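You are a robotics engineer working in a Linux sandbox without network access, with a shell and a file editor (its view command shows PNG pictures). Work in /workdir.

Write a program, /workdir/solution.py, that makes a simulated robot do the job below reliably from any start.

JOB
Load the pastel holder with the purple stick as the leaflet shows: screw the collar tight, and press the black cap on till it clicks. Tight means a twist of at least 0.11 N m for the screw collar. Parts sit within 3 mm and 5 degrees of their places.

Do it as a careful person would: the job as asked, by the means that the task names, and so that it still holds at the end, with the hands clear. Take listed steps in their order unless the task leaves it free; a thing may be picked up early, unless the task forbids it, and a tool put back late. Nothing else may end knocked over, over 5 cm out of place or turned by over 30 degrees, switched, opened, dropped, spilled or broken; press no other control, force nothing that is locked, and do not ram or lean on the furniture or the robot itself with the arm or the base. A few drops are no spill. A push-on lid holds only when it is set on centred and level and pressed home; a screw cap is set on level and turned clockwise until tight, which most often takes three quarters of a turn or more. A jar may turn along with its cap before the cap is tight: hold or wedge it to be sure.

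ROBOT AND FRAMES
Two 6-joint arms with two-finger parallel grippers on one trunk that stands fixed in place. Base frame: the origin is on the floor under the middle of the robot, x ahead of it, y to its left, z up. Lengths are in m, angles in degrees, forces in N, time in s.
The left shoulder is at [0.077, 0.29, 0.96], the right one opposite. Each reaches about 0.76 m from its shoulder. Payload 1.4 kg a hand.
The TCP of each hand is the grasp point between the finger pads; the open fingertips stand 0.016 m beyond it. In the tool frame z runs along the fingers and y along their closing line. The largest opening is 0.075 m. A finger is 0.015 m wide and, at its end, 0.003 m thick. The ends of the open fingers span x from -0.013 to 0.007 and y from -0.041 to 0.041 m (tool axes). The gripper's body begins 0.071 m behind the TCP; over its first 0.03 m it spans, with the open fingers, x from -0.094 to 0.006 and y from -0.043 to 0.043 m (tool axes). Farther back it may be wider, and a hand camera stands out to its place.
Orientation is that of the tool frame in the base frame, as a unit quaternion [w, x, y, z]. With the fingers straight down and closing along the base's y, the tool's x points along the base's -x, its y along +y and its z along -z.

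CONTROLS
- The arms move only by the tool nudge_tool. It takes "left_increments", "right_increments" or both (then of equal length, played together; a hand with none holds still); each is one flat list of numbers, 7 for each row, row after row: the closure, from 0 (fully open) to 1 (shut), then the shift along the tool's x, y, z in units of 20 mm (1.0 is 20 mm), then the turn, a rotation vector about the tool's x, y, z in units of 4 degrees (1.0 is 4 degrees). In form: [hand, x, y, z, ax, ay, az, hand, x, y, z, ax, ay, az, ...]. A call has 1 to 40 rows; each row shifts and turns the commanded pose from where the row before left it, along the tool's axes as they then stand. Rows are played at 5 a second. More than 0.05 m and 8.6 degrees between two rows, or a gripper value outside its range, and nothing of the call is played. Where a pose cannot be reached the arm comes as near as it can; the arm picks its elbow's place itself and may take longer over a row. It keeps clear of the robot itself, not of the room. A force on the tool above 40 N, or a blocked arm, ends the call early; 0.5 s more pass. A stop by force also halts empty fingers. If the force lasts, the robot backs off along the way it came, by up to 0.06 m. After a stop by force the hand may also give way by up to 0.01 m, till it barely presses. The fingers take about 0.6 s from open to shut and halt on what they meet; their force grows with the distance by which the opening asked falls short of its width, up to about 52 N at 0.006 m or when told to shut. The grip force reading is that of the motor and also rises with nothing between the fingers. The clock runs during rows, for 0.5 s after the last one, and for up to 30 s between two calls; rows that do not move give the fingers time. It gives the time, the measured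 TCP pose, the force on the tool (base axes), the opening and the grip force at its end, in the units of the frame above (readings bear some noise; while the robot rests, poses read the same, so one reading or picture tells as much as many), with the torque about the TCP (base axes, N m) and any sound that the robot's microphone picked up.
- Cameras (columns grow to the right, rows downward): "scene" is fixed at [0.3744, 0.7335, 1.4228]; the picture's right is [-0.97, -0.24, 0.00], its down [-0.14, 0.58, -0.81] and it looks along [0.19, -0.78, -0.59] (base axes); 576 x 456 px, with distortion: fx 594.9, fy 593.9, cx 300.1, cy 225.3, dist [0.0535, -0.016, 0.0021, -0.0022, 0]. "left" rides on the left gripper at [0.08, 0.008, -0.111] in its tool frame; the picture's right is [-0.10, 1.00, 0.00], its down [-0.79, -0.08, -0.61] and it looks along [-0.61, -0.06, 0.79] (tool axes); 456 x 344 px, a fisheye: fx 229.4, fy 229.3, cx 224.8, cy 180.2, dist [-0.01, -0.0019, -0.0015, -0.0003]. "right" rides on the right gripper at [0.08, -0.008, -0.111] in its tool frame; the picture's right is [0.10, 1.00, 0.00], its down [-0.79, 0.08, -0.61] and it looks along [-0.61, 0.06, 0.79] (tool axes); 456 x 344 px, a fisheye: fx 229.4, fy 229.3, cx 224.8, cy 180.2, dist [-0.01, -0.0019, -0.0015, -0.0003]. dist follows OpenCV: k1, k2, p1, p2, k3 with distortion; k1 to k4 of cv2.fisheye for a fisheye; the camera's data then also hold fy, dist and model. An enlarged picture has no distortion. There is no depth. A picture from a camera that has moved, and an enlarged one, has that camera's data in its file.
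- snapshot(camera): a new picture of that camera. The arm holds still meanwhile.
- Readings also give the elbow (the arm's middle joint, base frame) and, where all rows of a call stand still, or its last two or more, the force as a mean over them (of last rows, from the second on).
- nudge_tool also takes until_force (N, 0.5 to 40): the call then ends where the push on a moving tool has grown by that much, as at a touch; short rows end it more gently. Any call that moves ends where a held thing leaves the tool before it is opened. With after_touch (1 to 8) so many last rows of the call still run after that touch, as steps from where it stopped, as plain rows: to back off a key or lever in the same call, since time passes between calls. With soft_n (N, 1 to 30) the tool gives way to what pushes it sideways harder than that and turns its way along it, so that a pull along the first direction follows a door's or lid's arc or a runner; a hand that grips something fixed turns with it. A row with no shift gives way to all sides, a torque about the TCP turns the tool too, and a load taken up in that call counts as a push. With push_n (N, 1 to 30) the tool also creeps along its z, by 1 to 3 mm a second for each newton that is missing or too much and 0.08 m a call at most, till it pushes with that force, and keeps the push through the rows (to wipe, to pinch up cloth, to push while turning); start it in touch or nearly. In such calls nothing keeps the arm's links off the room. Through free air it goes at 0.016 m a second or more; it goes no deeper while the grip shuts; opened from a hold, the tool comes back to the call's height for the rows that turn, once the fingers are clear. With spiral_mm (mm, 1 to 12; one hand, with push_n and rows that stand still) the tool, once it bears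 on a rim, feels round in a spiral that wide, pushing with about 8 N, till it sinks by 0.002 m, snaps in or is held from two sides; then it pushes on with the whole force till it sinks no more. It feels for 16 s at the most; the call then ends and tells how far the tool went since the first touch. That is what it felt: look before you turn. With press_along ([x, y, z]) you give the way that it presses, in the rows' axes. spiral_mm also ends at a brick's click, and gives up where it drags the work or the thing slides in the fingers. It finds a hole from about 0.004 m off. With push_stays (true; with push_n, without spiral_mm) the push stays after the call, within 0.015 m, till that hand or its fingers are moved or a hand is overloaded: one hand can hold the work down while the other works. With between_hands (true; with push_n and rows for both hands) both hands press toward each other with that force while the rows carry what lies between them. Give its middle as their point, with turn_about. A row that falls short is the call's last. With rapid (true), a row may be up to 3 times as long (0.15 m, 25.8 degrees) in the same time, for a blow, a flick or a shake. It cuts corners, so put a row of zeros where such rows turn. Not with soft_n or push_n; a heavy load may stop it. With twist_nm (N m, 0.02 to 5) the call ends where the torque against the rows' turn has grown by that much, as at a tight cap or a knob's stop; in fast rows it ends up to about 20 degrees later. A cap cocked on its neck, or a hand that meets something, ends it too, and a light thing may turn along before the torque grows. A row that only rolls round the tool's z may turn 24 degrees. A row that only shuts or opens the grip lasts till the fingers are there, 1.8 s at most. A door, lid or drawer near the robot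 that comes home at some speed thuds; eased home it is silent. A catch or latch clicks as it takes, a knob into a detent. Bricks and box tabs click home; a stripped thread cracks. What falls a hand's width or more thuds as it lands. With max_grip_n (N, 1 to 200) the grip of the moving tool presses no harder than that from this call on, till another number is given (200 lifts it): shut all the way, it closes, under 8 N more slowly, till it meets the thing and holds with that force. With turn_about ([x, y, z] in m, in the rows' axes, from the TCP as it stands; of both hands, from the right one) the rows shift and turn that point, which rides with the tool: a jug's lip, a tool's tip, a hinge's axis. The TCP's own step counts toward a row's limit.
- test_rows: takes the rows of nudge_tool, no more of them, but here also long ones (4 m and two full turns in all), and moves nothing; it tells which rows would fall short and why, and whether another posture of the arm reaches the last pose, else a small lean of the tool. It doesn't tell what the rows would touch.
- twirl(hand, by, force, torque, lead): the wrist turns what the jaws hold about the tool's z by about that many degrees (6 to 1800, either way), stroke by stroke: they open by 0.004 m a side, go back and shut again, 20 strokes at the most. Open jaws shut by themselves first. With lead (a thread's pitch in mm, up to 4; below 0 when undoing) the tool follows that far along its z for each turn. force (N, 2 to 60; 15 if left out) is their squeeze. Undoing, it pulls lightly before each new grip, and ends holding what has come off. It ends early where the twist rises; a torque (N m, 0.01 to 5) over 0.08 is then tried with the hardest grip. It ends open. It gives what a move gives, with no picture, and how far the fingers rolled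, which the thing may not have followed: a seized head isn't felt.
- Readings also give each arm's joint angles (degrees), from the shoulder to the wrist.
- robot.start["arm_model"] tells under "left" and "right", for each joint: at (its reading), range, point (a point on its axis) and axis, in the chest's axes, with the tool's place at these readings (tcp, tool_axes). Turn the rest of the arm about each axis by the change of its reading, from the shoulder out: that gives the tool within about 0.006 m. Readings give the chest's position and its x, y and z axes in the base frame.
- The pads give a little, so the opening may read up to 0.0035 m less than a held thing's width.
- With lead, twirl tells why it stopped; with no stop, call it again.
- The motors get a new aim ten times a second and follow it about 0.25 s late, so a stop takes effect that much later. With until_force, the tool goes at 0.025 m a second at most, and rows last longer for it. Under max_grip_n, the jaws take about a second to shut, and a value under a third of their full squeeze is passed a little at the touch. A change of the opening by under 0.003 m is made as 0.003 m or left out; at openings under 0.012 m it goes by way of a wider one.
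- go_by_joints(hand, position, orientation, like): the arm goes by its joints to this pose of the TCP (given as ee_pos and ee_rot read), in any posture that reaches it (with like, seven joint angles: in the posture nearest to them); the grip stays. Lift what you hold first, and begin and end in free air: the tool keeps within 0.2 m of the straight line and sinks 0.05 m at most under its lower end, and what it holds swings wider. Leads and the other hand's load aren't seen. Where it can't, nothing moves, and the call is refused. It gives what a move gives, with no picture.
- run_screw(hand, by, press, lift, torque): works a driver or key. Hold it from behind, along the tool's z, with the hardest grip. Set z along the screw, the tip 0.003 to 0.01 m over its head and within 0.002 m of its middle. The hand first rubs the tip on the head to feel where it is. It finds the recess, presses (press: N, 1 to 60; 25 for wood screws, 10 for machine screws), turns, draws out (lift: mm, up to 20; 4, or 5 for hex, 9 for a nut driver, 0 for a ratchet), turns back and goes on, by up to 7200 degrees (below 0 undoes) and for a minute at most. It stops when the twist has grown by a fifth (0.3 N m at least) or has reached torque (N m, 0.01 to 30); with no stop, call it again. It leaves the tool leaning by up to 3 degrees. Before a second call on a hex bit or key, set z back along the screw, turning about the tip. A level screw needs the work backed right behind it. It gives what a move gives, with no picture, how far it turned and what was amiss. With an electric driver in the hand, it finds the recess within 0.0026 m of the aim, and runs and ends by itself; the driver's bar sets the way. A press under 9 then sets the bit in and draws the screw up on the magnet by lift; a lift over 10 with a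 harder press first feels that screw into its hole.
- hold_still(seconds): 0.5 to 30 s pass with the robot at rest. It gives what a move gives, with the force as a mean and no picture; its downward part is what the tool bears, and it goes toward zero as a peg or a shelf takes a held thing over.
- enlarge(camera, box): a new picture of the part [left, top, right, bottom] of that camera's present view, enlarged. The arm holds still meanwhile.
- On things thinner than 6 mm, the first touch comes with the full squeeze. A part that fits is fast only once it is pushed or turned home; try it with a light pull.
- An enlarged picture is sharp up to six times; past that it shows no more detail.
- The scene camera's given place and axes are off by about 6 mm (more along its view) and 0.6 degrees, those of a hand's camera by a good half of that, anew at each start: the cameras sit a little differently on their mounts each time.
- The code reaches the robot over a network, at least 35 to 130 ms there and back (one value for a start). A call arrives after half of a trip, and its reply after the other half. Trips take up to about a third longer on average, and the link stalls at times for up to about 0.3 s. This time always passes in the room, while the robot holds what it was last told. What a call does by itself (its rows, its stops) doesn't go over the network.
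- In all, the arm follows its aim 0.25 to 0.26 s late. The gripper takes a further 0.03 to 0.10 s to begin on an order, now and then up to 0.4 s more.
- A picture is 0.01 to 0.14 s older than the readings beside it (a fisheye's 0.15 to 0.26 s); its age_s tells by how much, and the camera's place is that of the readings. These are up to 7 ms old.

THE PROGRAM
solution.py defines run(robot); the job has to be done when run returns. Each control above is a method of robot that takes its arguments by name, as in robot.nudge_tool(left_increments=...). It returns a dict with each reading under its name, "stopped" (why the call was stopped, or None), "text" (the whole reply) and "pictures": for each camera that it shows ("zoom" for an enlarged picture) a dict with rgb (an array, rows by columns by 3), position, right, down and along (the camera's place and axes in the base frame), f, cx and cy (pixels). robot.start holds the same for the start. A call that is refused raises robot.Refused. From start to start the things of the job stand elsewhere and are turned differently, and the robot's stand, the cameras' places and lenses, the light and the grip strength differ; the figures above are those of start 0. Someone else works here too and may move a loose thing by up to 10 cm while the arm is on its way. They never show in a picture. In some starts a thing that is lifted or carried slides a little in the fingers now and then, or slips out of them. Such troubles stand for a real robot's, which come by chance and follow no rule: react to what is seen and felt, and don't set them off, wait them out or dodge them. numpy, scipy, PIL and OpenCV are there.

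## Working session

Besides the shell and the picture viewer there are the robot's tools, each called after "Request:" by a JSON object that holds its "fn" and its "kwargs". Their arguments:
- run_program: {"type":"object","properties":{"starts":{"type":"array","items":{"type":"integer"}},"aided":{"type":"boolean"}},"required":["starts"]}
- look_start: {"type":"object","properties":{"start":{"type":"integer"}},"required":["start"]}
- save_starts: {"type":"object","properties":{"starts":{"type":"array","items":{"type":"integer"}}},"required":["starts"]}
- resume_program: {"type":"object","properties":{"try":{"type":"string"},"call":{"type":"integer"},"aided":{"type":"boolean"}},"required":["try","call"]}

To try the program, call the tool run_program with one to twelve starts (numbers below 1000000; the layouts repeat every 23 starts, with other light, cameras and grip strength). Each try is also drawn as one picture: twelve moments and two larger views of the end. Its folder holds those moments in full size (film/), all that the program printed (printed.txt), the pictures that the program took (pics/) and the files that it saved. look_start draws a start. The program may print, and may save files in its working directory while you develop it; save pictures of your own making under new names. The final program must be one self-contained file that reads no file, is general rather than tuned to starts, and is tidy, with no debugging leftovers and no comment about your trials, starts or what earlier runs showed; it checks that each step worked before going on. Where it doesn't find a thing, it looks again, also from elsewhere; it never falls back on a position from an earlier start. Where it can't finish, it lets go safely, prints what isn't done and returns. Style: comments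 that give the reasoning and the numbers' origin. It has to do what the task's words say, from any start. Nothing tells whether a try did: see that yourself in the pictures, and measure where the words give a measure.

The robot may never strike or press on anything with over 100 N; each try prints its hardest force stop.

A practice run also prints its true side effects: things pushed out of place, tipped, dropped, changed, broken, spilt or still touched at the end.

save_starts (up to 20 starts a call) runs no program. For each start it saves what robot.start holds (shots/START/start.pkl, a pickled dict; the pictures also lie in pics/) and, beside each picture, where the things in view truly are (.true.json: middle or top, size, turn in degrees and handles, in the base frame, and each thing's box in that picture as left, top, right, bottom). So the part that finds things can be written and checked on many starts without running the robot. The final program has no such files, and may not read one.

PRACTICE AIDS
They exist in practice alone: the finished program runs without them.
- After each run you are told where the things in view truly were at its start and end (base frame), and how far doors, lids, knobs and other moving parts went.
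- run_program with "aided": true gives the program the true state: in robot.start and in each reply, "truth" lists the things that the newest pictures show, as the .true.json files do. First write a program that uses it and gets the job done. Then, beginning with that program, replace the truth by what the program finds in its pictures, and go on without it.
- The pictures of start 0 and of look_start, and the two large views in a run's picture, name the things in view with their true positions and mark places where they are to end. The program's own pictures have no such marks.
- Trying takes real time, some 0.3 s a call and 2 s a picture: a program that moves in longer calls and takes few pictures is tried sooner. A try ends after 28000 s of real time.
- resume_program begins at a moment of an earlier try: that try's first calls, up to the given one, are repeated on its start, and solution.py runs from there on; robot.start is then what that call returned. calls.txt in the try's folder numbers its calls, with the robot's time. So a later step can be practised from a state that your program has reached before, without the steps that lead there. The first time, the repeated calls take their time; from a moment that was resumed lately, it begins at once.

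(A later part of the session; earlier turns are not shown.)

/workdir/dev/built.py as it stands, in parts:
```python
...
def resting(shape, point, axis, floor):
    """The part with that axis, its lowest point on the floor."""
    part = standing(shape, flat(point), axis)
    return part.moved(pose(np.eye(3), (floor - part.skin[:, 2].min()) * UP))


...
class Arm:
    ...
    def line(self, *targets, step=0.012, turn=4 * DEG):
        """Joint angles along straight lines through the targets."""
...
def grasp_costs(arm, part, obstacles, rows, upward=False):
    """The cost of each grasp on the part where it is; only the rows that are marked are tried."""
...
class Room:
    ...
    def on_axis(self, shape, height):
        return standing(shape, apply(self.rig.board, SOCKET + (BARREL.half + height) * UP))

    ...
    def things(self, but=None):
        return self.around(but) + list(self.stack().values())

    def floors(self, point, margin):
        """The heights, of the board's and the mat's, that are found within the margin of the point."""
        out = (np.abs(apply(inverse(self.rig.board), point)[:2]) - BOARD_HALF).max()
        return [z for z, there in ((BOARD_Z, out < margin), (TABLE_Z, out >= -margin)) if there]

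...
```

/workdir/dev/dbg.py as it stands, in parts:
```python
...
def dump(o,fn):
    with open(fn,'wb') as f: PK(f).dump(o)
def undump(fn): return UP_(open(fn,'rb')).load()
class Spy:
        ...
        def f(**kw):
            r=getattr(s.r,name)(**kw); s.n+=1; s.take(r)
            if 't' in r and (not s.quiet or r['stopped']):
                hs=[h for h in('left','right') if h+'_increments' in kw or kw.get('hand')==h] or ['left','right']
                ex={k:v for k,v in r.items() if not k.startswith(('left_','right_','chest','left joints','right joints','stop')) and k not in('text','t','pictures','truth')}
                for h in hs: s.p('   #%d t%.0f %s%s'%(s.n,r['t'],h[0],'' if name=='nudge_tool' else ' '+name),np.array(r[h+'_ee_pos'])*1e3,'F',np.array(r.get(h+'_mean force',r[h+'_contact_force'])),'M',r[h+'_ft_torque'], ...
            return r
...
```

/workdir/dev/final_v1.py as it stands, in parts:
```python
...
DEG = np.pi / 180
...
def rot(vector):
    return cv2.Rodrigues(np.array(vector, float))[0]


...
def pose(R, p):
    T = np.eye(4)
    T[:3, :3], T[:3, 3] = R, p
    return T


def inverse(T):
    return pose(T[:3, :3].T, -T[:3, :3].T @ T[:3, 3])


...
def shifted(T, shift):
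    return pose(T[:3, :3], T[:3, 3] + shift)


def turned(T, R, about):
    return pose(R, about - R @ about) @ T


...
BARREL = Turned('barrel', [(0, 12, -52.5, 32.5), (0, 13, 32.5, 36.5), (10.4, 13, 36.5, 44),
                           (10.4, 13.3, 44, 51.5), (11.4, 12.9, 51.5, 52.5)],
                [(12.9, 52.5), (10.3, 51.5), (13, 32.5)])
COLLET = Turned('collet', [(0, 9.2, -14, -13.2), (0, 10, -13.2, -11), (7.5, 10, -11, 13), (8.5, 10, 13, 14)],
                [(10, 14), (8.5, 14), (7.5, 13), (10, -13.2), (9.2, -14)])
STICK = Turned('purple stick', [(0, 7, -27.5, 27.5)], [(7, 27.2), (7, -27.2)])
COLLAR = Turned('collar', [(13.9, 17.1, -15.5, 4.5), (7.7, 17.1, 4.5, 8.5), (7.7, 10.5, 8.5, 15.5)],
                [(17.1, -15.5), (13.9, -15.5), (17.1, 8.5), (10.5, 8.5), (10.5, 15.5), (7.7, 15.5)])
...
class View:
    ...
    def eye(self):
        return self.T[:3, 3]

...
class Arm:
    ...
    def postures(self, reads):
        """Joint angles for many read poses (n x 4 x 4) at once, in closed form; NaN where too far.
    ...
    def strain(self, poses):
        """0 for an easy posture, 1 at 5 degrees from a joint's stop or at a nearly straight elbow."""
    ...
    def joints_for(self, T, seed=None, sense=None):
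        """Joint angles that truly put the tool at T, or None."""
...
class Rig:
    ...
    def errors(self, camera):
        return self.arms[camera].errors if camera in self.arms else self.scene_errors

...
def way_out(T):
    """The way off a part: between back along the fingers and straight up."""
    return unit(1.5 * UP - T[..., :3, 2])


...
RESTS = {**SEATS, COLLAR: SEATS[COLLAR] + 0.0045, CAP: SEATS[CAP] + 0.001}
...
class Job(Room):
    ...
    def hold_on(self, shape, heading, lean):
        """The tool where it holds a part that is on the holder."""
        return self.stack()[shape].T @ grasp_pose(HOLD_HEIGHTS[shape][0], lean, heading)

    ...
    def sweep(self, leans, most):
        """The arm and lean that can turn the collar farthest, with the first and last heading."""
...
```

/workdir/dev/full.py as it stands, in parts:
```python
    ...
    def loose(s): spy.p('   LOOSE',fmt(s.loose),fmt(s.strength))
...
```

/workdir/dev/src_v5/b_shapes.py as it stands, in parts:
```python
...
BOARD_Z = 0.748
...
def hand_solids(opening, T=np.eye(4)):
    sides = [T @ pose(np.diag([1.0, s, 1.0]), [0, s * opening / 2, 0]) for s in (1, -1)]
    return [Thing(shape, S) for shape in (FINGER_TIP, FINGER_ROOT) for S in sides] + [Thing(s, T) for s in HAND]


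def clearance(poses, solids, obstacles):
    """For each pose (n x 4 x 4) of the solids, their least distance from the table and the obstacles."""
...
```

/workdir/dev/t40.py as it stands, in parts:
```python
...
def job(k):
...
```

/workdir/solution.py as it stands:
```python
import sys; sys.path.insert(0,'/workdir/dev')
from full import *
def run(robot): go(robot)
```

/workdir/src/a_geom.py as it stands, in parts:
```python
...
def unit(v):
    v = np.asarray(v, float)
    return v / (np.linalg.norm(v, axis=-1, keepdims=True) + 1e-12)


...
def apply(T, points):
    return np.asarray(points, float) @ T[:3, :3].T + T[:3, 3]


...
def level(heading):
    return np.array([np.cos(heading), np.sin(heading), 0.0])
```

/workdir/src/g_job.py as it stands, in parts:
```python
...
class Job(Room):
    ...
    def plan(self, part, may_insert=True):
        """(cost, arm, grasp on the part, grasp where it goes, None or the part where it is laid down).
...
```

Request:
{"fn": "run_program", "kwargs": {"starts": [113,115], "aided": true}}

```text
start 113: the program ran to its end; ended at 654 s after 376 calls; force stops 0; side effects: none; picture: runs/045_start113/film.png
truly, at the start (base frame, m): collet middle [0.553, -0.121, 0.762], turned -45.0 degrees; purple pastel stick middle [0.508, 0.164, 0.775], turned 144.0 degrees; screw collar middle [0.522, -0.21, 0.763], turned 84.0 degrees; holder cap middle [0.407, -0.103, 0.754], turned 143.0 degrees; orange pastel stick middle [0.537, 0.075, 0.775], turned -90.0 degrees; teal pastel stick middle [0.537, 0.175, 0.775], turned -90.0 degrees; holder barrel middle [0.567, 0.0, 0.8], turned -90.0 degrees; loading board middle [0.537, 0.0, 0.76], turned -90.0 degrees
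truly, at the end (base frame, m): purple pastel stick middle [0.567, 0.0, 0.867], turned 136.0 degrees; screw collar middle [0.567, 0.0, 0.865], turned 105.0 degrees; holder cap middle [0.407, -0.103, 0.754], turned 143.0 degrees
the right arm cannot reach [ 0.6 -0.   0.9]
the right arm cannot reach [ 0.6 -0.   0.9]
the right arm cannot reach [ 0.6 -0.   0.9]
the right arm cannot reach [ 0.6 -0.   0.9]
the right arm cannot reach [ 0.6 -0.   0.9]
the right arm cannot reach [ 0.6 -0.   0.9]
the right arm cannot reach [ 0.6 -0.   0.9]
the right arm cannot reach [ 0.6 -0.   0.9]
the right arm cannot reach [ 0.6 -0.   0.9]
the right arm cannot reach [ 0.6 -0.   0.9]
the right arm cannot reach [ 0.6 -0.   0.9]
the right arm cannot reach [ 0.6 -0.   0.9]
the right arm cannot reach [ 0.6 -0.   0.9]
the right arm cannot reach [ 0.6 -0.   0.9]
the right arm cannot reach [ 0.6 -0.   0.9]
Not done, as too much has gone wrong: screwing the collar on tight, pressing the cap on

start 115: the program ran to its end; ended at 1590 s after 933 calls; force stops 0; side effects: none; picture: runs/045_start115/film.png
truly, at the start (base frame, m): collet middle [0.523, 0.067, 0.762], turned -34.0 degrees; purple pastel stick middle [0.651, 0.21, 0.775], turned -68.0 degrees; screw collar middle [0.517, -0.136, 0.76], turned -56.0 degrees; holder cap middle [0.482, -0.055, 0.762], turned -81.0 degrees; orange pastel stick middle [0.587, 0.175, 0.775], turned -90.0 degrees; holder barrel middle [0.617, 0.1, 0.8], turned -90.0 degrees; teal pastel stick middle [0.587, 0.275, 0.775], turned -90.0 degrees; loading board middle [0.587, 0.1, 0.76], turned -90.0 degrees
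truly, at the end (base frame, m): collet middle [0.558, 0.068, 0.758], turned -96.0 degrees; purple pastel stick middle [0.651, 0.21, 0.775], turned -68.0 degrees; screw collar middle [0.517, -0.136, 0.76], turned -56.0 degrees; holder cap middle [0.485, -0.055, 0.762], turned -4.0 degrees
the left arm was stopped: stopped in row 6 (left hand): the held thing left the tool; the commanded pose is no
no hand can take the collet where it is
no hand can take the collet where it is
no hand can take the collet where it is
no hand can take the collet where it is
no hand can take the collet where it is
no hand can take the collet where it is
no hand can take the collet where it is
no hand can take the collet where it is
no hand can take the collet where it is
no hand can take the collet where it is
no hand can take the collet where it is
no hand can take the collet where it is
no hand can take the collet where it is
no hand can take the collet where it is
Not done, as too much has gone wrong: putting the collet in, putting the purple stick in, screwing the collar on tight, pressing the cap on
```

```bash
cd /workdir && cp dev/final_v1.py solution.py; sed -n '/def ck/,/def trace/p' dev/dbg.py | head -30; cat > dev/t90.py <<'EOF'
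from dbg import *
j=undump('/workdir/runs/045_start113/ck_fasten.pkl')
j=j[0] if isinstance(j,tuple) else j
j.seated={s:RESTS[s] for s in (BARREL,COLLET,STICK,COLLAR)}; del j.loose[COLLAR]
arm,lean,first,last=j.sweep(np.radians([35,45]),115*DEG); print(arm.hand,lean/DEG,first/DEG,last/DEG, arm.errors.x[:6]/DEG, arm.errors.x[30:33]*1e3)
for h in (first,last):
    T=j.hold_on(COLLAR,h,lean); T=shifted(T,.045*way_out(T))
    offsets, place, ln = arm.errors.x[:6], arm.errors.x[30:33], [*arm.errors.x[33:35], 0]
    q=arm.postures(inverse(turned(pose(np.eye(3), place), rot(ln), arm.base)) @ T[None])[0] - offsets
    r=arm.joints_for(T,q)
    print(T[:3,3],'strain',arm.strain(T[None]),'plain',arm.postures(T[None])[0]/DEG,'corr',q/DEG,'solved',None if r is None else r/DEG)
print(arm.limits/DEG)
EOF
cd dev; python3 t90.py; n=$(grep -n "PRINT" ../runs/045_start115/log.txt | head -1 | cut -d: -f1); sed -n "$((n-34)),$((n+1))p" ../runs/045_start115/log.txt | cut -c1-220; grep -n "REC\|< plan" ../runs/045_start115/log.txt | head -16 | cut -c1-250
```

```text
def ck(j,name,**extra):
    spy=j.rig.robot; dump((spy.n,j,extra),'ck_%s.pkl'%name); spy.p('CHECKPOINT',name,'call',spy.n)
def unck(robot,fn):
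    n,j,extra=undump('/workdir/runs/'+fn); spy=Spy(robot,n) if robot else None; j.rig.robot=spy
    return spy,j
< plan (1.2883, right, T[0.  7.4 5.1] z[ -0.  -92.4 -38.3] x[  0.   38.3 -92.4], T[-5.7 -4.8  5.1] z[ 70.8  59.4 -38.3] x[-29.3 -24.6 -92.4], None) cpu 2.9
< make_room None cpu 6.3
CHECKPOINT fit_collet call 68
> fit collet #68
> track_board #68
  CAL scene wood_step 131 133 chi 0.0 [ 0.  -0.2 -0. ] [0. 0. 0.]
  < board_shift T[-0.1  0.2  0. ] z[  0.   0. 100.] x[100.  -0.   0.] cpu 0.1
< track_board None cpu 0.1
> plan collet[532.3  54.4 762. ][  0.1  -0.1 100. ] True #69
< plan (0.0077, left, T[-4.9  2.8 13.7] z[ 61.2 -35.4 -70.7] x[-61.2  35.4 -70.7], T[-4.9  2.8 13.7] z[ 61.2 -35.4 -70.7] x[-61.2  35.4 -70.7], None) cpu 1.9
> take left collet[532.3  54.4 762. ][  0.1  -0.1 100. ] T[-4.9  2.8 13.7] z[ 61.2 -35.4 -70.7] x[-61.2  35.4 -70.7] #69
   #70 t125 l [504.5  76.7 818. ] F [-1.3 -0.1 -0.6] M [0.02, -0.03, 0.0] op 38/0  
   #71 t125 l go_by_joints [504.3  76.2 818.1] F [-0.3  0.2 -1.3] M [0.0, 0.0, 0.0] op 38/0  
  CAL left wood_step 78 89 chi 2.2 [ 0.5 -0.  -1.6] [-0.  -0.1  0. ]
> confirm left collet[532.3  54.4 762. ][  0.1  -0.1 100. ] #72
  REFIT 5 collet[533.   52.3 761.9][  0.1  -0.  100. ] (84.8172, 0.8319)
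< confirm collet[533.   52.3 761.9][  0.1  -0.  100. ] cpu 0.1
   #74 t127 l [508.6  70.1 807.7] F [0.7 0.6 0.4] M [0.01, 0.01, 0.01] op 38/0  
> confirm left collet[533.   52.3 761.9][  0.1  -0.  100. ] #74
  REFIT 6 collet[532.2  52.7 761.3][  0.1  -0.  100. ] (75.5751, 0.8194)
< confirm collet[532.2  52.7 761.3][  0.1  -0.  100. ] cpu 0.1
   #76 t129 l [514.6  66.7 789.6] F [-0.3  0.   0.4] M [0.02, 0.0, 0.02] op 38/0  
  < miss 0.0070 cpu 0.0
   #77 t131 l [522.5  62.3 796.6] F [ 0.5  0.3 -0. ] M [-0.05, -0.02, -0.04] op 38/0  
   #78 t132 l [522.6  62.4 796.6] F [-0.3  0.1 -0.1] M [0.02, 0.05, 0.0] op 38/0  
  < miss 0.0006 cpu 0.0
   #79 t134 l [517.7  64.1 782.2] F [-1.   0.8  1.6] M [0.0, -0.01, -0.02] op 38/0  
   #80 t136 l [518.3  64.2 782.7] F [ 0.2 -0.1  0.2] M [-0.01, -0.01, 0.01] op 38/0  
  < sink -0.0016 cpu 0.0
   #81 t139 l [518.2  64.2 782.7] F [0.1 0.2 0.1] M [0.02, 0.02, -0.03] op 19/18  
   #82 t141 l [519.1  64.  820. ] F [ 1.1  0.1 -1. ] M [-0.02, 0.0, 0.03] op 19/18  
< take None cpu 0.5
> insert left T[-4.9  2.8 13.7] z[ 61.2 -35.4 -70.7] x[-61.2  35.4 -70.7] #82
   #83 t143 l [584.9  76.3 948.1] F [ 0.5 -0.5 -1.7] M [-0.03, -0.06, 0.06] op 0/5 STOP stopped in row 6 (left hand): the held thing left the tool; the commanded pose is now the measured one 
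PRINT the left arm was stopped: stopped in row 6 (left hand): the held thing left the tool; the commanded pose is now the measured one
> recover #83
40:  REC 1 (118.9825, 0.8130, stick[661.1 199.  775.5][ -0.9   0.1 100. ])
53:  REC 2 (154.1000, 0.8073, cap[491.7 -67.5 760.7][ -7.5 -99.7   0.8])
64:  REC 3 (222.7053, 0.7919, collar[ 526.6 -148.1  758.9][ -0.8 -28.1  96. ])
78:  REC 4 (140.6897, 0.7531, collet[532.8  54.  760.6][  0.9  -0.4 100. ])
87:< plan (0.0076, left, T[-5.6  1.  21.7] z[ 69.6 -12.3 -70.7] x[-69.6  12.3 -70.7], T[-4.9  2.8 21.7] z[ 61.2 -35.4 -70.7] x[-61.2  35.4 -70.7], None) cpu 1.0
89:< plan (0.3774, left, T[-2.4  6.5  2. ] z[ 29.6 -81.4 -50. ] x[-17.1  47.  -86.6], T[-6.   3.5  2. ] z[ 75.  -43.3 -50. ] x[-43.3  25.  -86.6], None) cpu 2.4
91:< plan (1.2883, right, T[0.  7.4 5.1] z[ -0.  -92.4 -38.3] x[  0.   38.3 -92.4], T[-5.7 -4.8  5.1] z[ 70.8  59.4 -38.3] x[-29.3 -24.6 -92.4], None) cpu 2.9
100:< plan (0.0077, left, T[-4.9  2.8 13.7] z[ 61.2 -35.4 -70.7] x[-61.2  35.4 -70.7], T[-4.9  2.8 13.7] z[ 61.2 -35.4 -70.7] x[-61.2  35.4 -70.7], None) cpu 1.9
223:  REC 13 (137.0017, 0.7338, collet[567.3  55.8 758. ][-99.5   9.6  -2. ])
230:< plan (inf, left, T[5.7 0.  2.3] z[-70.7   0.   70.7] x[70.7  0.  70.7], T[5.7 0.  2.3] z[-70.7   0.   70.7] x[70.7  0.  70.7], None) cpu 1.8
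328:  REC 20 (142.6670, 0.7496, collet[567.6  55.4 757.3][-99.5   9.6  -2. ])
335:< plan (inf, left, T[5.7 0.  2.3] z[-70.7   0.   70.7] x[70.7  0.  70.7], T[5.7 0.  2.3] z[-70.7   0.   70.7] x[70.7  0.  70.7], None) cpu 2.7
433:  REC 27 (144.5581, 0.7549, collet[567.7  55.7 757.7][-99.5   9.9  -2.1])
440:< plan (inf, left, T[5.7 0.  2.3] z[-70.7   0.   70.7] x[70.7  0.  70.7], T[5.7 0.  2.3] z[-70.7   0.   70.7] x[70.7  0.  70.7], None) cpu 1.6
538:  REC 34 (140.6443, 0.7473, collet[567.9  55.2 757.6][-99.5   9.9  -2.4])
545:< plan (inf, left, T[5.7 0.  2.3] z[-70.7   0.   70.7] x[70.7  0.  70.7], T[5.7 0.  2.3] z[-70.7   0.   70.7] x[70.7  0.  70.7], None) cpu 1.7Traceback (most recent call last):
  File "/workdir/dev/t90.py", line 4, in <module>
    j.seated={s:RESTS[s] for s in (BARREL,COLLET,STICK,COLLAR)}; del j.loose[COLLAR]
    ^^^^^^^^
AttributeError: 'int' object has no attribute 'seated' and no __dict__ for setting new attributes
```

```bash
cd /workdir/dev && sed -i 's/j=j\[0\] if/j=j[1] if/' t90.py && python3 t90.py; sed -n '/^BOARD/,/^def hand_solids/p' ../src/b_shapes.py | head -90; sed -n '/^def hand_solids/,$p' ../src/b_shapes.py; cat t40.py
```

```text
right 45.0 85.0 -20.0 [ 1.1 -0.3  0.1  3.3 -1.4 -3. ] [ 28.8 -11.2  -2.4]
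[ 0.6 -0.   0.9] strain [0.5] plain [ 21.    nan   nan   nan  50.6 -55.4] corr [ 22.1  58.2  41.   53.2  52.4 -49.6] solved [ 22.2  57.3  40.3  53.7  51.9 -49.4]
[0.6 0.  0.9] strain [0.5] plain [ 38.8  64.   28.3  60.3 127.2  49.5] corr [ 40.5  58.1  40.7  53.6 129.2  56. ] solved [ 40.5  57.   40.3  54.  129.7  56.1]
[[-148.  173.]
 [ -88.  118.]
 [   2.  175.]
 [ -88.   88.]
 [   2.  178.]
 [-118.  118.]]
BOARD_Z = 0.748
BOARD_HALF = np.array([0.11, 0.22])
BOARD = box((-110, 110), (-220, 220), (-8, 0))
BLOCK = box((-5, 65), (-35, 35), (0, 32))
RACK = box((-20, 20), (50, 200), (0, 18))
SOCKET = np.array([0.030, 0.0, 0.0])
RACK_STICKS = np.array([[0.0, 0.075, 0.0275], [0.0, 0.175, 0.0275]])
# The leaflet leans back from its foot; it is made 40 mm wider here, as its ends are found less well.
LEAFLET = Convex(np.array([(x, y, z) for y in (-230, 230) for x, z in ((0, 0), (120, 265), (195, 0))]) * MM)

# The hand in the tool frame, as the other hand's camera shows it; a finger's inner face is at y = 0.
FINGER_TIP = Convex(np.array([(7, 0, 16), (-4, 0, 16), (7, 2.5, 16), (-4, 2.5, 16),
                              (7, 0, -18), (-33, 0, -18), (7, 8, -18), (-33, 7, -18)]) * MM)
FINGER_ROOT = Convex(np.array([(7, 0, -18), (-33, 0, -18), (7, 8, -18), (-33, 7, -18), (7, 0, -61), (7, 27, -61),
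                               (7, 27, -50), (-94, 0, -49), (-94, 0, -61), (-94, 14, -61)]) * MM)
HAND = [box((-94, 7), (-46, 46), (-84, -61)), box((-75, -13), (-31, 31), (-200, -84)),
        box((-14, 100), (-21, 21), (-132, -100))]  # the fingers' rails, the motors, the camera on its stalk
LINK = box((-40, 40), (-40, 40), (-40, 300))
# Where test_rows refuses a hand for the robot's own body, in the base frame.
TRUNK = Convex(np.array([(x, y, z) for y in (-500, 500)
                         for x, z in ((0, 700), (175, 700), (175, 850), (125, 1000), (0, 1000))]) * MM)


class Thing:
    """A shape at a pose; berth is room that has to stay free around it."""

    def __init__(self, shape, T, berth=0.0):
        self.shape, self.T, self.berth = shape, T, berth

    @property
    def at(self):
        return self.T[:3, 3]

    @property
    def axis(self):
        return self.T[:3, 2]

    @property
    def skin(self):
        return apply(self.T, self.shape.skin)

    def end(self, side):
        """The middle of a turned thing's upper (+1) or lower (-1) end."""
        return self.at + side * self.shape.half * self.axis

    def moved(self, T):
        return Thing(self.shape, T @ self.T)

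    def hides(self, points, eye):
        back = inverse(self.T)
        return self.shape.hides(apply(back, points), apply(back, eye))

    def gap(self, points):
        return self.shape.gap(apply(inverse(self.T), points)) - self.berth


def standing(shape, at, axis=UP):
    return Thing(shape, pose(swing(UP, axis), at))


def hand_solids(opening, T=np.eye(4)):
def hand_solids(opening, T=np.eye(4)):
    sides = [T @ pose(np.diag([1.0, s, 1.0]), [0, s * opening / 2, 0]) for s in (1, -1)]
    return [Thing(shape, S) for shape in (FINGER_TIP, FINGER_ROOT) for S in sides] + [Thing(s, T) for s in HAND]


def clearance(poses, solids, obstacles):
    """For each pose (n x 4 x 4) of the solids, their least distance from the table and the obstacles."""
    R, p = poses[:, :3, :3], poses[:, None, :3, 3]
    points = np.vstack([s.skin for s in solids]) @ R.transpose(0, 2, 1) + p
    gaps = points[..., 2].min(1) - TABLE_Z
    for obstacle in obstacles:
        gaps = np.minimum(gaps, obstacle.gap(points).min(1))
        if isinstance(obstacle.shape, Turned):  # slim enough to pass between the solids' edges
            local = (obstacle.skin - p) @ R
            gaps = np.minimum(gaps, np.min([s.gap(local).min(1) for s in solids], 0))
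    return gaps
from sv import *
from t20 import R
POSES=undump('/workdir/dev/poses.pkl')
def job(k):
    fn='/tmp/job%d.pkl'%k
    if not os.path.exists(fn):
        b,w,z,at,tr=survey(k); from t28 import fixtures
        V=list(w.values()); dump((b,find_border(V,b,fixtures(b),paper,.09,.3)[1],find_border(V,b,fixtures(b),mat,-.3,-.115)[1],at),fn)
    b,L,E,at=undump(fn); from t20 import truth
    c=truth(k)['loading board']['centre']; D=pose(np.eye(3),[c[0],c[1],BOARD_Z])@inverse(b)
    j=Job(R(k)); j.rig.board=D@b; j.leaflet=D@L; j.edge=D@E; tr=truth(k)
    for s in PARTS:
        axis=UP if s is STICK or tr[NAMES[s]]['tilt']==0 else POSES[k,s.name].moved(D).axis*(-1 if (k,s)==(8,COLLET) else 1)
        if tr[NAMES[s]]['tilt']==90: axis=unit(flat(axis))
        j.loose[s]=standing(s,np.array(tr[NAMES[s]]['centre']),axis)
        if tr[NAMES[s]]['tilt'] in (0,90): j.loose[s]=resting(s,j.loose[s].at,axis,j.floors(j.loose[s].at,0)[0])
    return j
def lean(g):
    i=inverse(g); return ('END' if abs(g[2,1])>.7 else '%+.0f h%.0f d%.0f'%(np.degrees(np.arctan2(-g[2,0],-g[2,2])),apply(g,np.array([0,0,-(g[:2,3]@g[:2,2])/max(g[:2,2]@g[:2,2],1e-9)]))[2]*1e3,-(g[:2,3]@g[:2,2])/max(g[:2,2]@g[:2,2],1e-9)*1e3))
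def sim(j,k):
    out=['%2d: '%k]
    def step(shape,may):
        t=time.time(); cost,arm,g1,g2,rest=j.plan(j.loose[shape],may)
        out[0]+='%s %.1f %s%s%s (%.0fs) '%(shape.name[-6:],cost,arm.hand[0],lean(g1),(' RELAY'+str((rest.axis*10).round().astype(int))) if rest else '',time.time()-t)
        if rest is None or not np.isfinite(cost): return False
        j.loose[shape]=rest; return True
    j.shift=lambda s,m: (step(s,m),out.__setitem__(0,out[0]+'EARLY| '))
    j.make_room()
    for shape in PARTS:
        for n in range(3):
            if not step(shape,True): break
        del j.loose[shape]; j.seated[shape]=SEATS[shape]; out[0]+='| '
    print(out[0],flush=True)
if __name__=='__main__':
  for k in map(int,sys.argv[1:]): sim(job(k),k)
```

View /workdir/runs/045_start115/rec013.jpg

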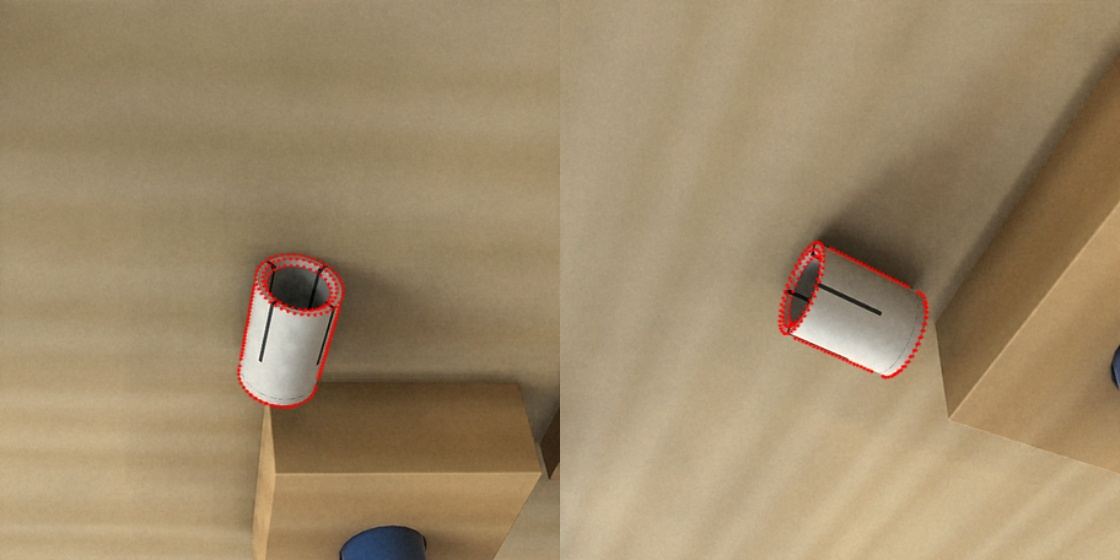

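```bash
cd /workdir/dev && cat > t91.py <<'EOF'
from dbg import *
from t40 import lean
j=undump('/workdir/runs/045_start115/ck_fit_collet.pkl')[1]
part=resting(COLLET,np.array([567.3,55.8,758.])*1e-3,unit(np.array([-99.5,9.6,0])),BOARD_Z); j.loose[COLLET]=part
print('local',apply(inverse(j.rig.board),part.at)*1e3)
obs=j.things(COLLET); G=GRASPS[COLLET]
for arm in j.arms.values():
    t=grasp_costs(arm,part,obs,np.ones(len(G),bool)); print(arm.hand,np.isfinite(t).sum(),[(lean(G[k,0]),round(t[k].min(),2)) for k in range(len(G)) if np.isfinite(t[k].min())])
    P=(part.T@G).reshape(-1,4,4); st=arm.strain(P); ok=np.where((st<1.5)&(np.abs(P[:,2,1])<.5))[0]
    sol=hand_solids(.020+SPARE)
    c=np.array([[clearance(P[ok],g,[o]) for o in obs] for g in (sol[:2],sol[2:])])
    best=np.argsort(-np.minimum(c[0].min(0)-.002,c[1].min(0)-.006))[:8]
    for b in best: print('  ',lean(G.reshape(-1,4,4)[ok[b]]),'strain %.2f'%st[ok[b]],'tips %.1f(%d) rest %.1f(%d)'%(c[0,:,b].min()*1e3,c[0,:,b].argmin(),c[1,:,b].min()*1e3,c[1,:,b].argmin()),P[ok[b]][:3,2]*100)
EOF
python3 t91.py; sed -n 1,75p ../src/b_shapes.py | grep -n "Turned(" -A3; grep -n "^BARREL\|^COLLET\|^STICK\|^COLLAR\|^CAP" -A2 ../src/b_shapes.py
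```

```text
local [-29.7 -32.2  10. ]
left 0 []
   -60 h8 d12 strain 0.00 tips 1.3(0) rest 15.9(10) [ 50.4   1.9 -86.3]
   -60 h-6 d12 strain 0.00 tips 1.3(0) rest 6.8(10) [ 50.4   1.9 -86.3]
   -53 h8 d12 strain 0.00 tips 0.9(0) rest 23.3(1) [ 61.2   0.3 -79.1]
   -53 h-6 d12 strain 0.00 tips 0.9(0) rest 16.5(10) [ 61.2   0.3 -79.1]
   -68 h8 d12 strain 0.04 tips 1.9(0) rest 4.7(10) [ 38.8   3.5 -92.1]
   -45 h8 d12 strain 0.00 tips 0.5(0) rest 24.1(0) [ 70.9  -1.3 -70.5]
   -45 h-6 d12 strain 0.00 tips 0.5(0) rest 20.9(1) [ 70.9  -1.3 -70.5]
   -53 h8 d12 strain 0.00 tips 0.5(0) rest 17.5(10) [ 59.9 -13.4 -79. ]
right 0 []
   -53 h8 d12 strain 1.33 tips 0.9(0) rest 23.3(1) [ 61.2   0.3 -79.1]
   -45 h8 d12 strain 0.17 tips 0.5(0) rest 24.1(0) [ 70.9  -1.3 -70.5]
   -45 h-6 d12 strain 0.44 tips 0.5(0) rest 20.9(1) [ 70.9  -1.3 -70.5]
   -38 h8 d12 strain 0.00 tips 0.3(0) rest 5.2(0) [ 79.4  -2.9 -60.7]
   -38 h-6 d12 strain 0.04 tips 0.3(0) rest 5.2(0) [ 79.4  -2.9 -60.7]
   -38 h8 d12 strain 0.33 tips -0.1(0) rest 4.8(0) [ 78.4 -13.4 -60.6]
   -38 h-6 d12 strain 0.70 tips -0.1(0) rest 4.8(0) [ 78.4 -13.4 -60.6]
   -45 h8 d8 strain 0.00 tips -2.1(0) rest 11.0(0) [ 73.2  22.4 -64.3]
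91:BARREL = Turned('barrel', [(0, 12, -52.5, 32.5), (0, 13, 32.5, 36.5), (10.4, 13, 36.5, 44),
92-                           (10.4, 13.3, 44, 51.5), (11.4, 12.9, 51.5, 52.5)],
93-                [(12.9, 52.5), (10.3, 51.5), (13, 32.5)])
94:COLLET = Turned('collet', [(0, 9.2, -14, -13.2), (0, 10, -13.2, -11), (7.5, 10, -11, 13), (8.5, 10, 13, 14)],
95-                [(10, 14), (8.5, 14), (7.5, 13), (10, -13.2), (9.2, -14)])
96:STICK = Turned('purple stick', [(0, 7, -27.5, 27.5)], [(7, 27.2), (7, -27.2)])
97:COLLAR = Turned('collar', [(13.9, 17.1, -15.5, 4.5), (7.7, 17.1, 4.5, 8.5), (7.7, 10.5, 8.5, 15.5)],
98-                [(17.1, -15.5), (13.9, -15.5), (17.1, 8.5), (10.5, 8.5), (10.5, 15.5), (7.7, 15.5)])
99:CAP = Turned('cap', [(12, 13.7, -18, -17), (10.7, 13.7, -17, 15), (0, 13.7, 15, 16.7), (0, 12.2, 16.7, 18)],
100-             [(13.7, -17.9), (10.7, -17.2), (13.7, 16.7), (12.2, 18)])
101-
```

```bash
cd /workdir/dev && grep -h "PRINT" ../runs/0{30,33,36,39,41,42,45}_*/log.txt | sed 's/row [0-9]*/row N/g; s/\[.*//' | cut -c1-110 | sort | uniq -c | sort -rn; cat > t92.py <<'EOF'
from t40 import *
from multiprocessing import Pool
cv2.setNumThreads(1)
def case(seed):
    rng=np.random.default_rng(seed); k=int(rng.integers(23)); j=job(k); i=int(rng.integers(4)); shape=PARTS[i]
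    start=j.loose[shape].at
    for s in PARTS[:i]: del j.loose[s]; j.seated[s]=SEATS[s]
    hold=j.on_axis(shape,0).at
    for _ in range(1000):
        p=start+rng.uniform(0,1)*(hold-start)+np.r_[rng.normal(size=2)*.035,0]
        u=rng.uniform(); axis=level(rng.uniform(0,7)) if u<.8 or shape is STICK else UP if u<.9 else -UP
        f=j.floors(p,0)[0]; part=resting(shape,p,axis,f)
        if min(o.gap(part.skin).min() for o in j.things(shape)[(1 if f==BOARD_Z else 0):])>0: break
    j.loose[shape]=part
    return j,k,part
def one(seed):
    j,k,part=case(seed)
    c=j.plan(part)[0]
    obs=j.things(part.shape); G=GRASPS[part.shape]
    t=min(grasp_costs(arm,part,obs,np.ones(len(G),bool)).min() for arm in j.arms.values()) if not np.isfinite(c) else 0
    return seed,k,part.shape.name,apply(inverse(j.rig.board),part.at)*1e3,part.axis,c,t
if __name__=='__main__':
    for k in range(23): job(k)
    R=Pool(2).map(one,range(int(sys.argv[1])),chunksize=4); pickle.dump(R,open('out/t92.pkl','wb'))
    B=[r for r in R if not np.isfinite(r[5])]
    print(len(B),'of',len(R),'no take',sum(not np.isfinite(r[6]) for r in B))
    for n in ('collet','purple stick','collar','cap'): print(n,sum(r[2]==n for r in B),sum(r[2]==n for r in R))
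    im=np.full((900,900,3),255,np.uint8); px=lambda p:(int(450-p[1]*1.6),int(450-p[0]*1.6))
    for a,b in (((-110,-220),(110,220)),((-5,-35),(65,35)),((-20,50),(20,200))): cv2.rectangle(im,px(a),px(b),(0,0,0),1)
    for r in R:
        col=(0,170,0) if np.isfinite(r[5]) else (0,0,255) if not np.isfinite(r[6]) else (255,0,0)
        cv2.line(im,px(r[3]-r[4]*10),px(r[3]+r[4]*10),col,2); cv2.circle(im,px(r[3]),3,col,-1)
    cv2.imwrite('out/m.png',im)
EOF
timeout 570 python3 t92.py 400
```

```text
     27 PRINT the cap is no longer where it was
     23 PRINT no hand can take the collet where it is
     19 PRINT the right arm cannot reach 
     13 PRINT a move was refused: it found no way there; nothing moved
     11 PRINT the collet is nowhere to be seen
      6 PRINT the purple stick is no longer where it was
      6 PRINT the collet is no longer where it was
      5 PRINT the right arm was stopped: stopped in row N (right hand): the held thing left the tool; the commanded po
      5 PRINT the left arm was stopped: stopped in row N (left hand): the held thing left the tool; the commanded pose
      5 PRINT Not done: setting the cap on, pressing the cap home
      4 PRINT the cap is nowhere to be seen
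      4 PRINT Not done: putting the collet in, putting the purple stick in, setting the collar on, screwing the collar
      3 PRINT the collar is no longer where it was
      2 PRINT the left arm was stopped: stopped in row N (left hand): the arm was blocked (hand on something outside);
      2 PRINT the left arm was stopped: row N (row N: the arm would meet the robot's body; short by 0.003 m and 5.0 de
      1 PRINT the right arm was stopped: row N (row N: the arm would meet the robot's body; short by 0.005 m and 5.0 d
      1 PRINT the right arm was stopped: row N (row N: the arm would meet the robot's body; short by 0.004 m and 3.0 d
      1 PRINT the right arm was stopped: row N (row N: the arm can't take that pose from this posture; short by 0.008 
      1 PRINT the right arm was stopped: row N (row N: the arm can't take that pose from this posture; short by 0.003 
      1 PRINT the collet is not seen as it should be in the fingers
      1 PRINT the collet is not in the fingers
      1 PRINT the cap is not seen as it should be in the fingers
      1 PRINT the cap does not go on
      1 PRINT no second view of the holder can be had
      1 PRINT Not done: putting the purple stick in, setting the collar on, screwing the collar tight, setting the cap
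      1 PRINT Not done, as too much has gone wrong: screwing the collar on tight, pressing the cap on
      1 PRINT Not done, as too much has gone wrong: putting the collet in, putting the purple stick in, screwing the c
      1 PRINT Not done, as the collet is nowhere to be seen: putting the collet in, putting the purple stick in, screw
```

View /workdir/dev/out/m.png

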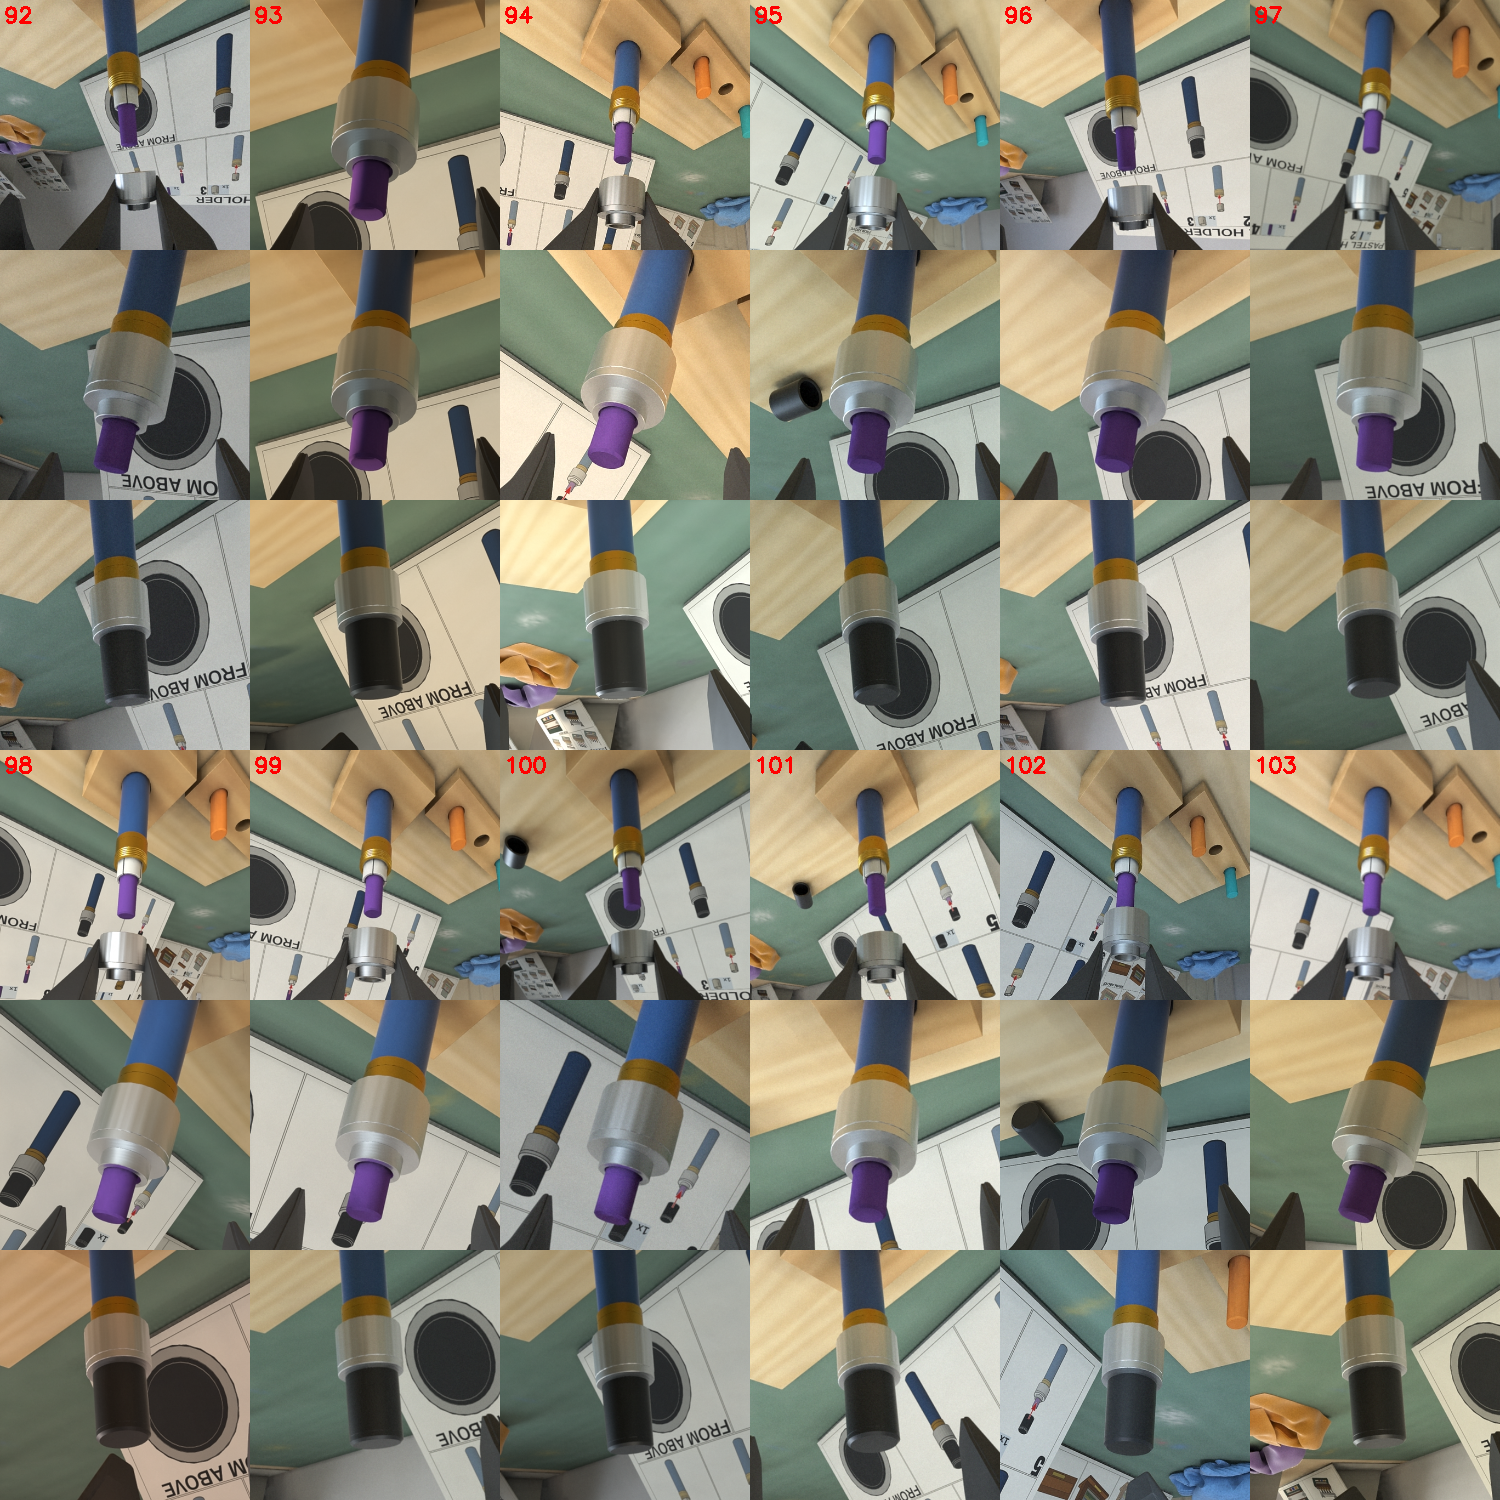

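```bash
cd /workdir/dev && export OMP_NUM_THREADS=1 OPENBLAS_NUM_THREADS=1 && ls /tmp/job*.pkl | wc -l; time python3 -c "
from t92 import *
for s in range(4):
    t=time.time(); r=one(s); print(r,time.time()-t)
"; timeout 500 python3 t92.py 200
```

```text
23
(0, 19, 'collar', array([ 20. , -89.8,  17. ]), array([ 0.4, -0.9,  0. ]), np.float64(0.35156213214995435), 0) 1.9985313415527344
(1, 10, 'collar', array([-30.9, -23.7,  17.1]), array([-1., -0.,  0.]), np.float64(1.8551377513824288), 0) 8.426913976669312
(2, 19, 'purple stick', array([ 70.9, 172.3,   6.8]), array([-0.7, -0.7,  0. ]), np.float64(inf), np.float64(inf)) 5.02544093132019
(3, 18, 'collet', array([ -32.4, -143.5,    9.9]), array([-1. ,  0.1,  0. ]), np.float64(3.7118724485851278), 0) 3.3410093784332275
42 of 200 no take 41
collet 5 41
purple stick 31 42
collar 3 56
cap 3 61
real	0m19.854s
user	0m19.017s
sys	0m0.712s
```

View /workdir/dev/out/m.png

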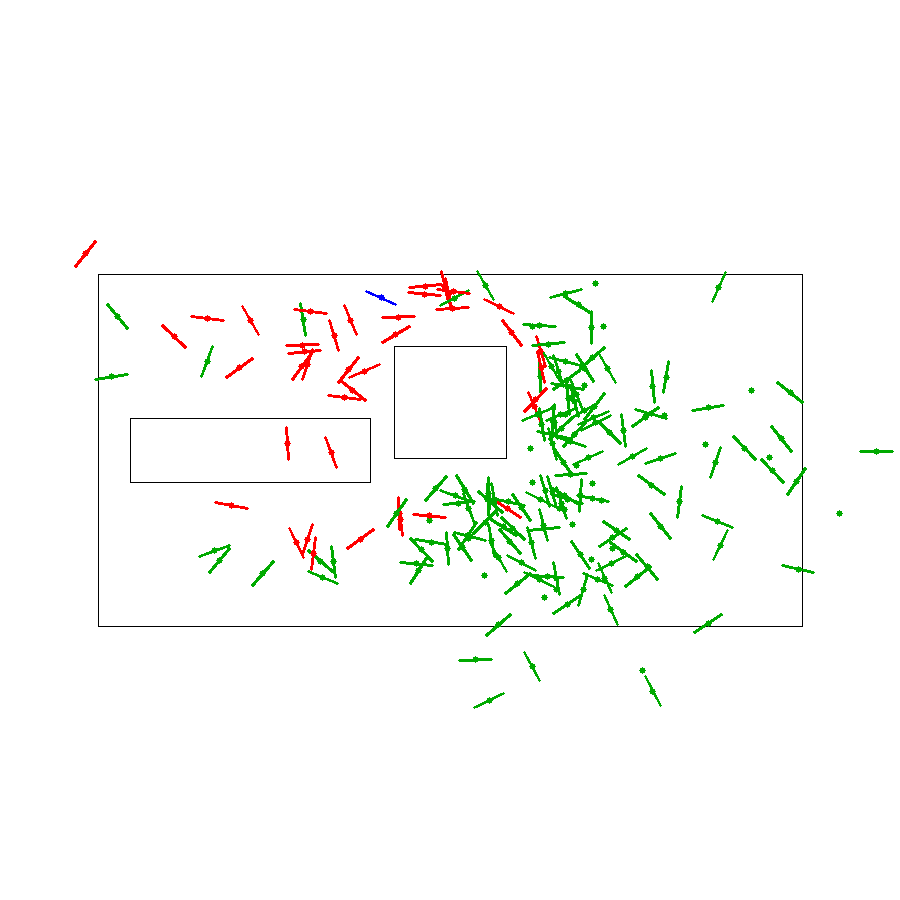

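```bash
cd /workdir/runs && for f in $(grep -l "left the tool\|not in the fingers" 0{2,3,4}*_*/log.txt); do n=$(grep -n "PRINT.*\(left the tool\|not in the fingers\)" $f | head -1 | cut -d: -f1); [ -z "$n" ] && continue; echo "== $f"; head -$n $f | grep "^> take" | tail -1 | cut -c1-80; sed -n "$((n-1))p" $f | cut -c1-110; tail -n +$n $f | grep "^> take\|^> plan" | head -1 | cut -c1-80; done 2>/dev/null
```

```text
== 030_start12/log.txt
> take right collet[579.8  15.6 762. ][  0.1  -0.  100. ] T[-1.9 -5.3 13.7] z[ 2
   #101 t159 r [587.1   0.6 803.6] F [0.7 0.1 0.1] M [0.02, -0.01, 0.0] op 0/45 STOP stopped in row 7 (right h
> plan collet[582.4  18.4 762. ][  0.1  -0.  100. ] True #138
== 030_start4/log.txt
> take right collar[614.4 -22.2 757. ][100.   -0.8  -0. ] T[-5.7  0.  -7.7] z[70
   #222 t352 r [616.5 -33.2 789.1] F [ 0.2 -0.2  0.4] M [0.0, 0.04, -0.02] op 0/40 STOP stopped in row 7 (righ
> plan collar[604.5 -45.2 757. ][100.   -2.6  -0.1] True #259
== 033_start24/log.txt
> take left collet[480.7  88.7 852.6][  0.8   0.7 100. ] T[-4.6  1.7 14.3] z[ 57
   #194 t319 l [462.3  96.6 869.7] F [ 0.  -0.1  0. ] M [-0.02, -0.01, -0.01] op 25/16  
== 033_start27/log.txt
> take right collar[ 390.7 -134.9  765.1][100.   -0.    0.1] T[-7.9  0.  -1. ] z
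   #288 t466 r [454.3 -94.8 848.8] F [0.5 0.  0.1] M [0.0, 0.03, 0.0] op 0/0 STOP stopped in row 6 (right hand
> plan collar[ 454.5 -122.4  763.5][   0.     0.1 -100. ] True #390
== 033_start39/log.txt
> take left collar[ 388.2 -133.7  759.1][ -0.4 -30.7  95.2] T[0.  5.7 3.7] z[ -0
   #209 t356 l [ 373.2 -129.   802. ] F [ 1.4 -1.2 -0.4] M [0.02, -0.03, 0.03] op 20/0 STOP stopped in row 6 (
> plan collar[ 352.1 -186.4  755.5][ -0.1  -0.1 100. ] True #332
== 036_start58/log.txt
> take left cap[435.   27.3 761.3][-69.6 -71.8   0. ] T[4.5 5.3 6. ] z[-55.7 -66
   #503 t1002 l [443.6 -14.3 915.8] F [-0.3  0.3 -1.2] M [0.0, 0.01, -0.04] op 0/0 STOP stopped in row 6 (left
> plan cap[493.2 -27.4 761.6][60.7 79.5 -0.1] True #561
== 039_start56/log.txt
> take right cap[ 593.2 -123.9  761.5][-98.2  18.8   0.1] T[ 5.6 -1.  17.7] z[-6
   #386 t696 r [569.7 -88.7 809.6] F [ 0.8  0.8 -1.2] M [0.01, 0.04, 0.0] op 18/0 STOP stopped in row 9 (right
> plan cap[ 580.2 -125.7  761.6][-98.6  16.4   0.1] True #423
== 041_start75/log.txt
> take right cap[ 473.7 -255.9  761.4][-95.1 -30.9   0.1] T[4.6 1.7 8.3] z[-57.2
   #346 t619 r [ 489.3 -274.9  806.4] F [ 0.2 -0.7 -1.7] M [0.01, -0.05, 0.0] op 12/0 STOP stopped in row 6 (r
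> plan cap[ 457.8 -220.6  761.3][-96.4 -26.4   0.1] True #385
== 042_start82/log.txt
> take left cap[ 458.8 -183.5  753.7][-88.   47.6  -0. ] T[ 4.9 -2.8 17.7] z[-61
   #356 t664 l [ 444.2 -167.3  798.5] F [ 2.3 -2.4 -1.1] M [0.05, 0.0, 0.0] op 15/0 STOP stopped in row 9 (lef
> plan cap[ 460.2 -167.7  753.7][-89.8  44.    0. ] True #393
== 045_start115/log.txt
> take left collet[532.3  54.4 762. ][  0.1  -0.1 100. ] T[-4.9  2.8 13.7] z[ 61
   #83 t143 l [584.9  76.3 948.1] F [ 0.5 -0.5 -1.7] M [-0.03, -0.06, 0.06] op 0/5 STOP stopped in row 6 (left
> plan collet[567.2  55.8 757.9][-99.5   9.8  -0.1] True #143
```

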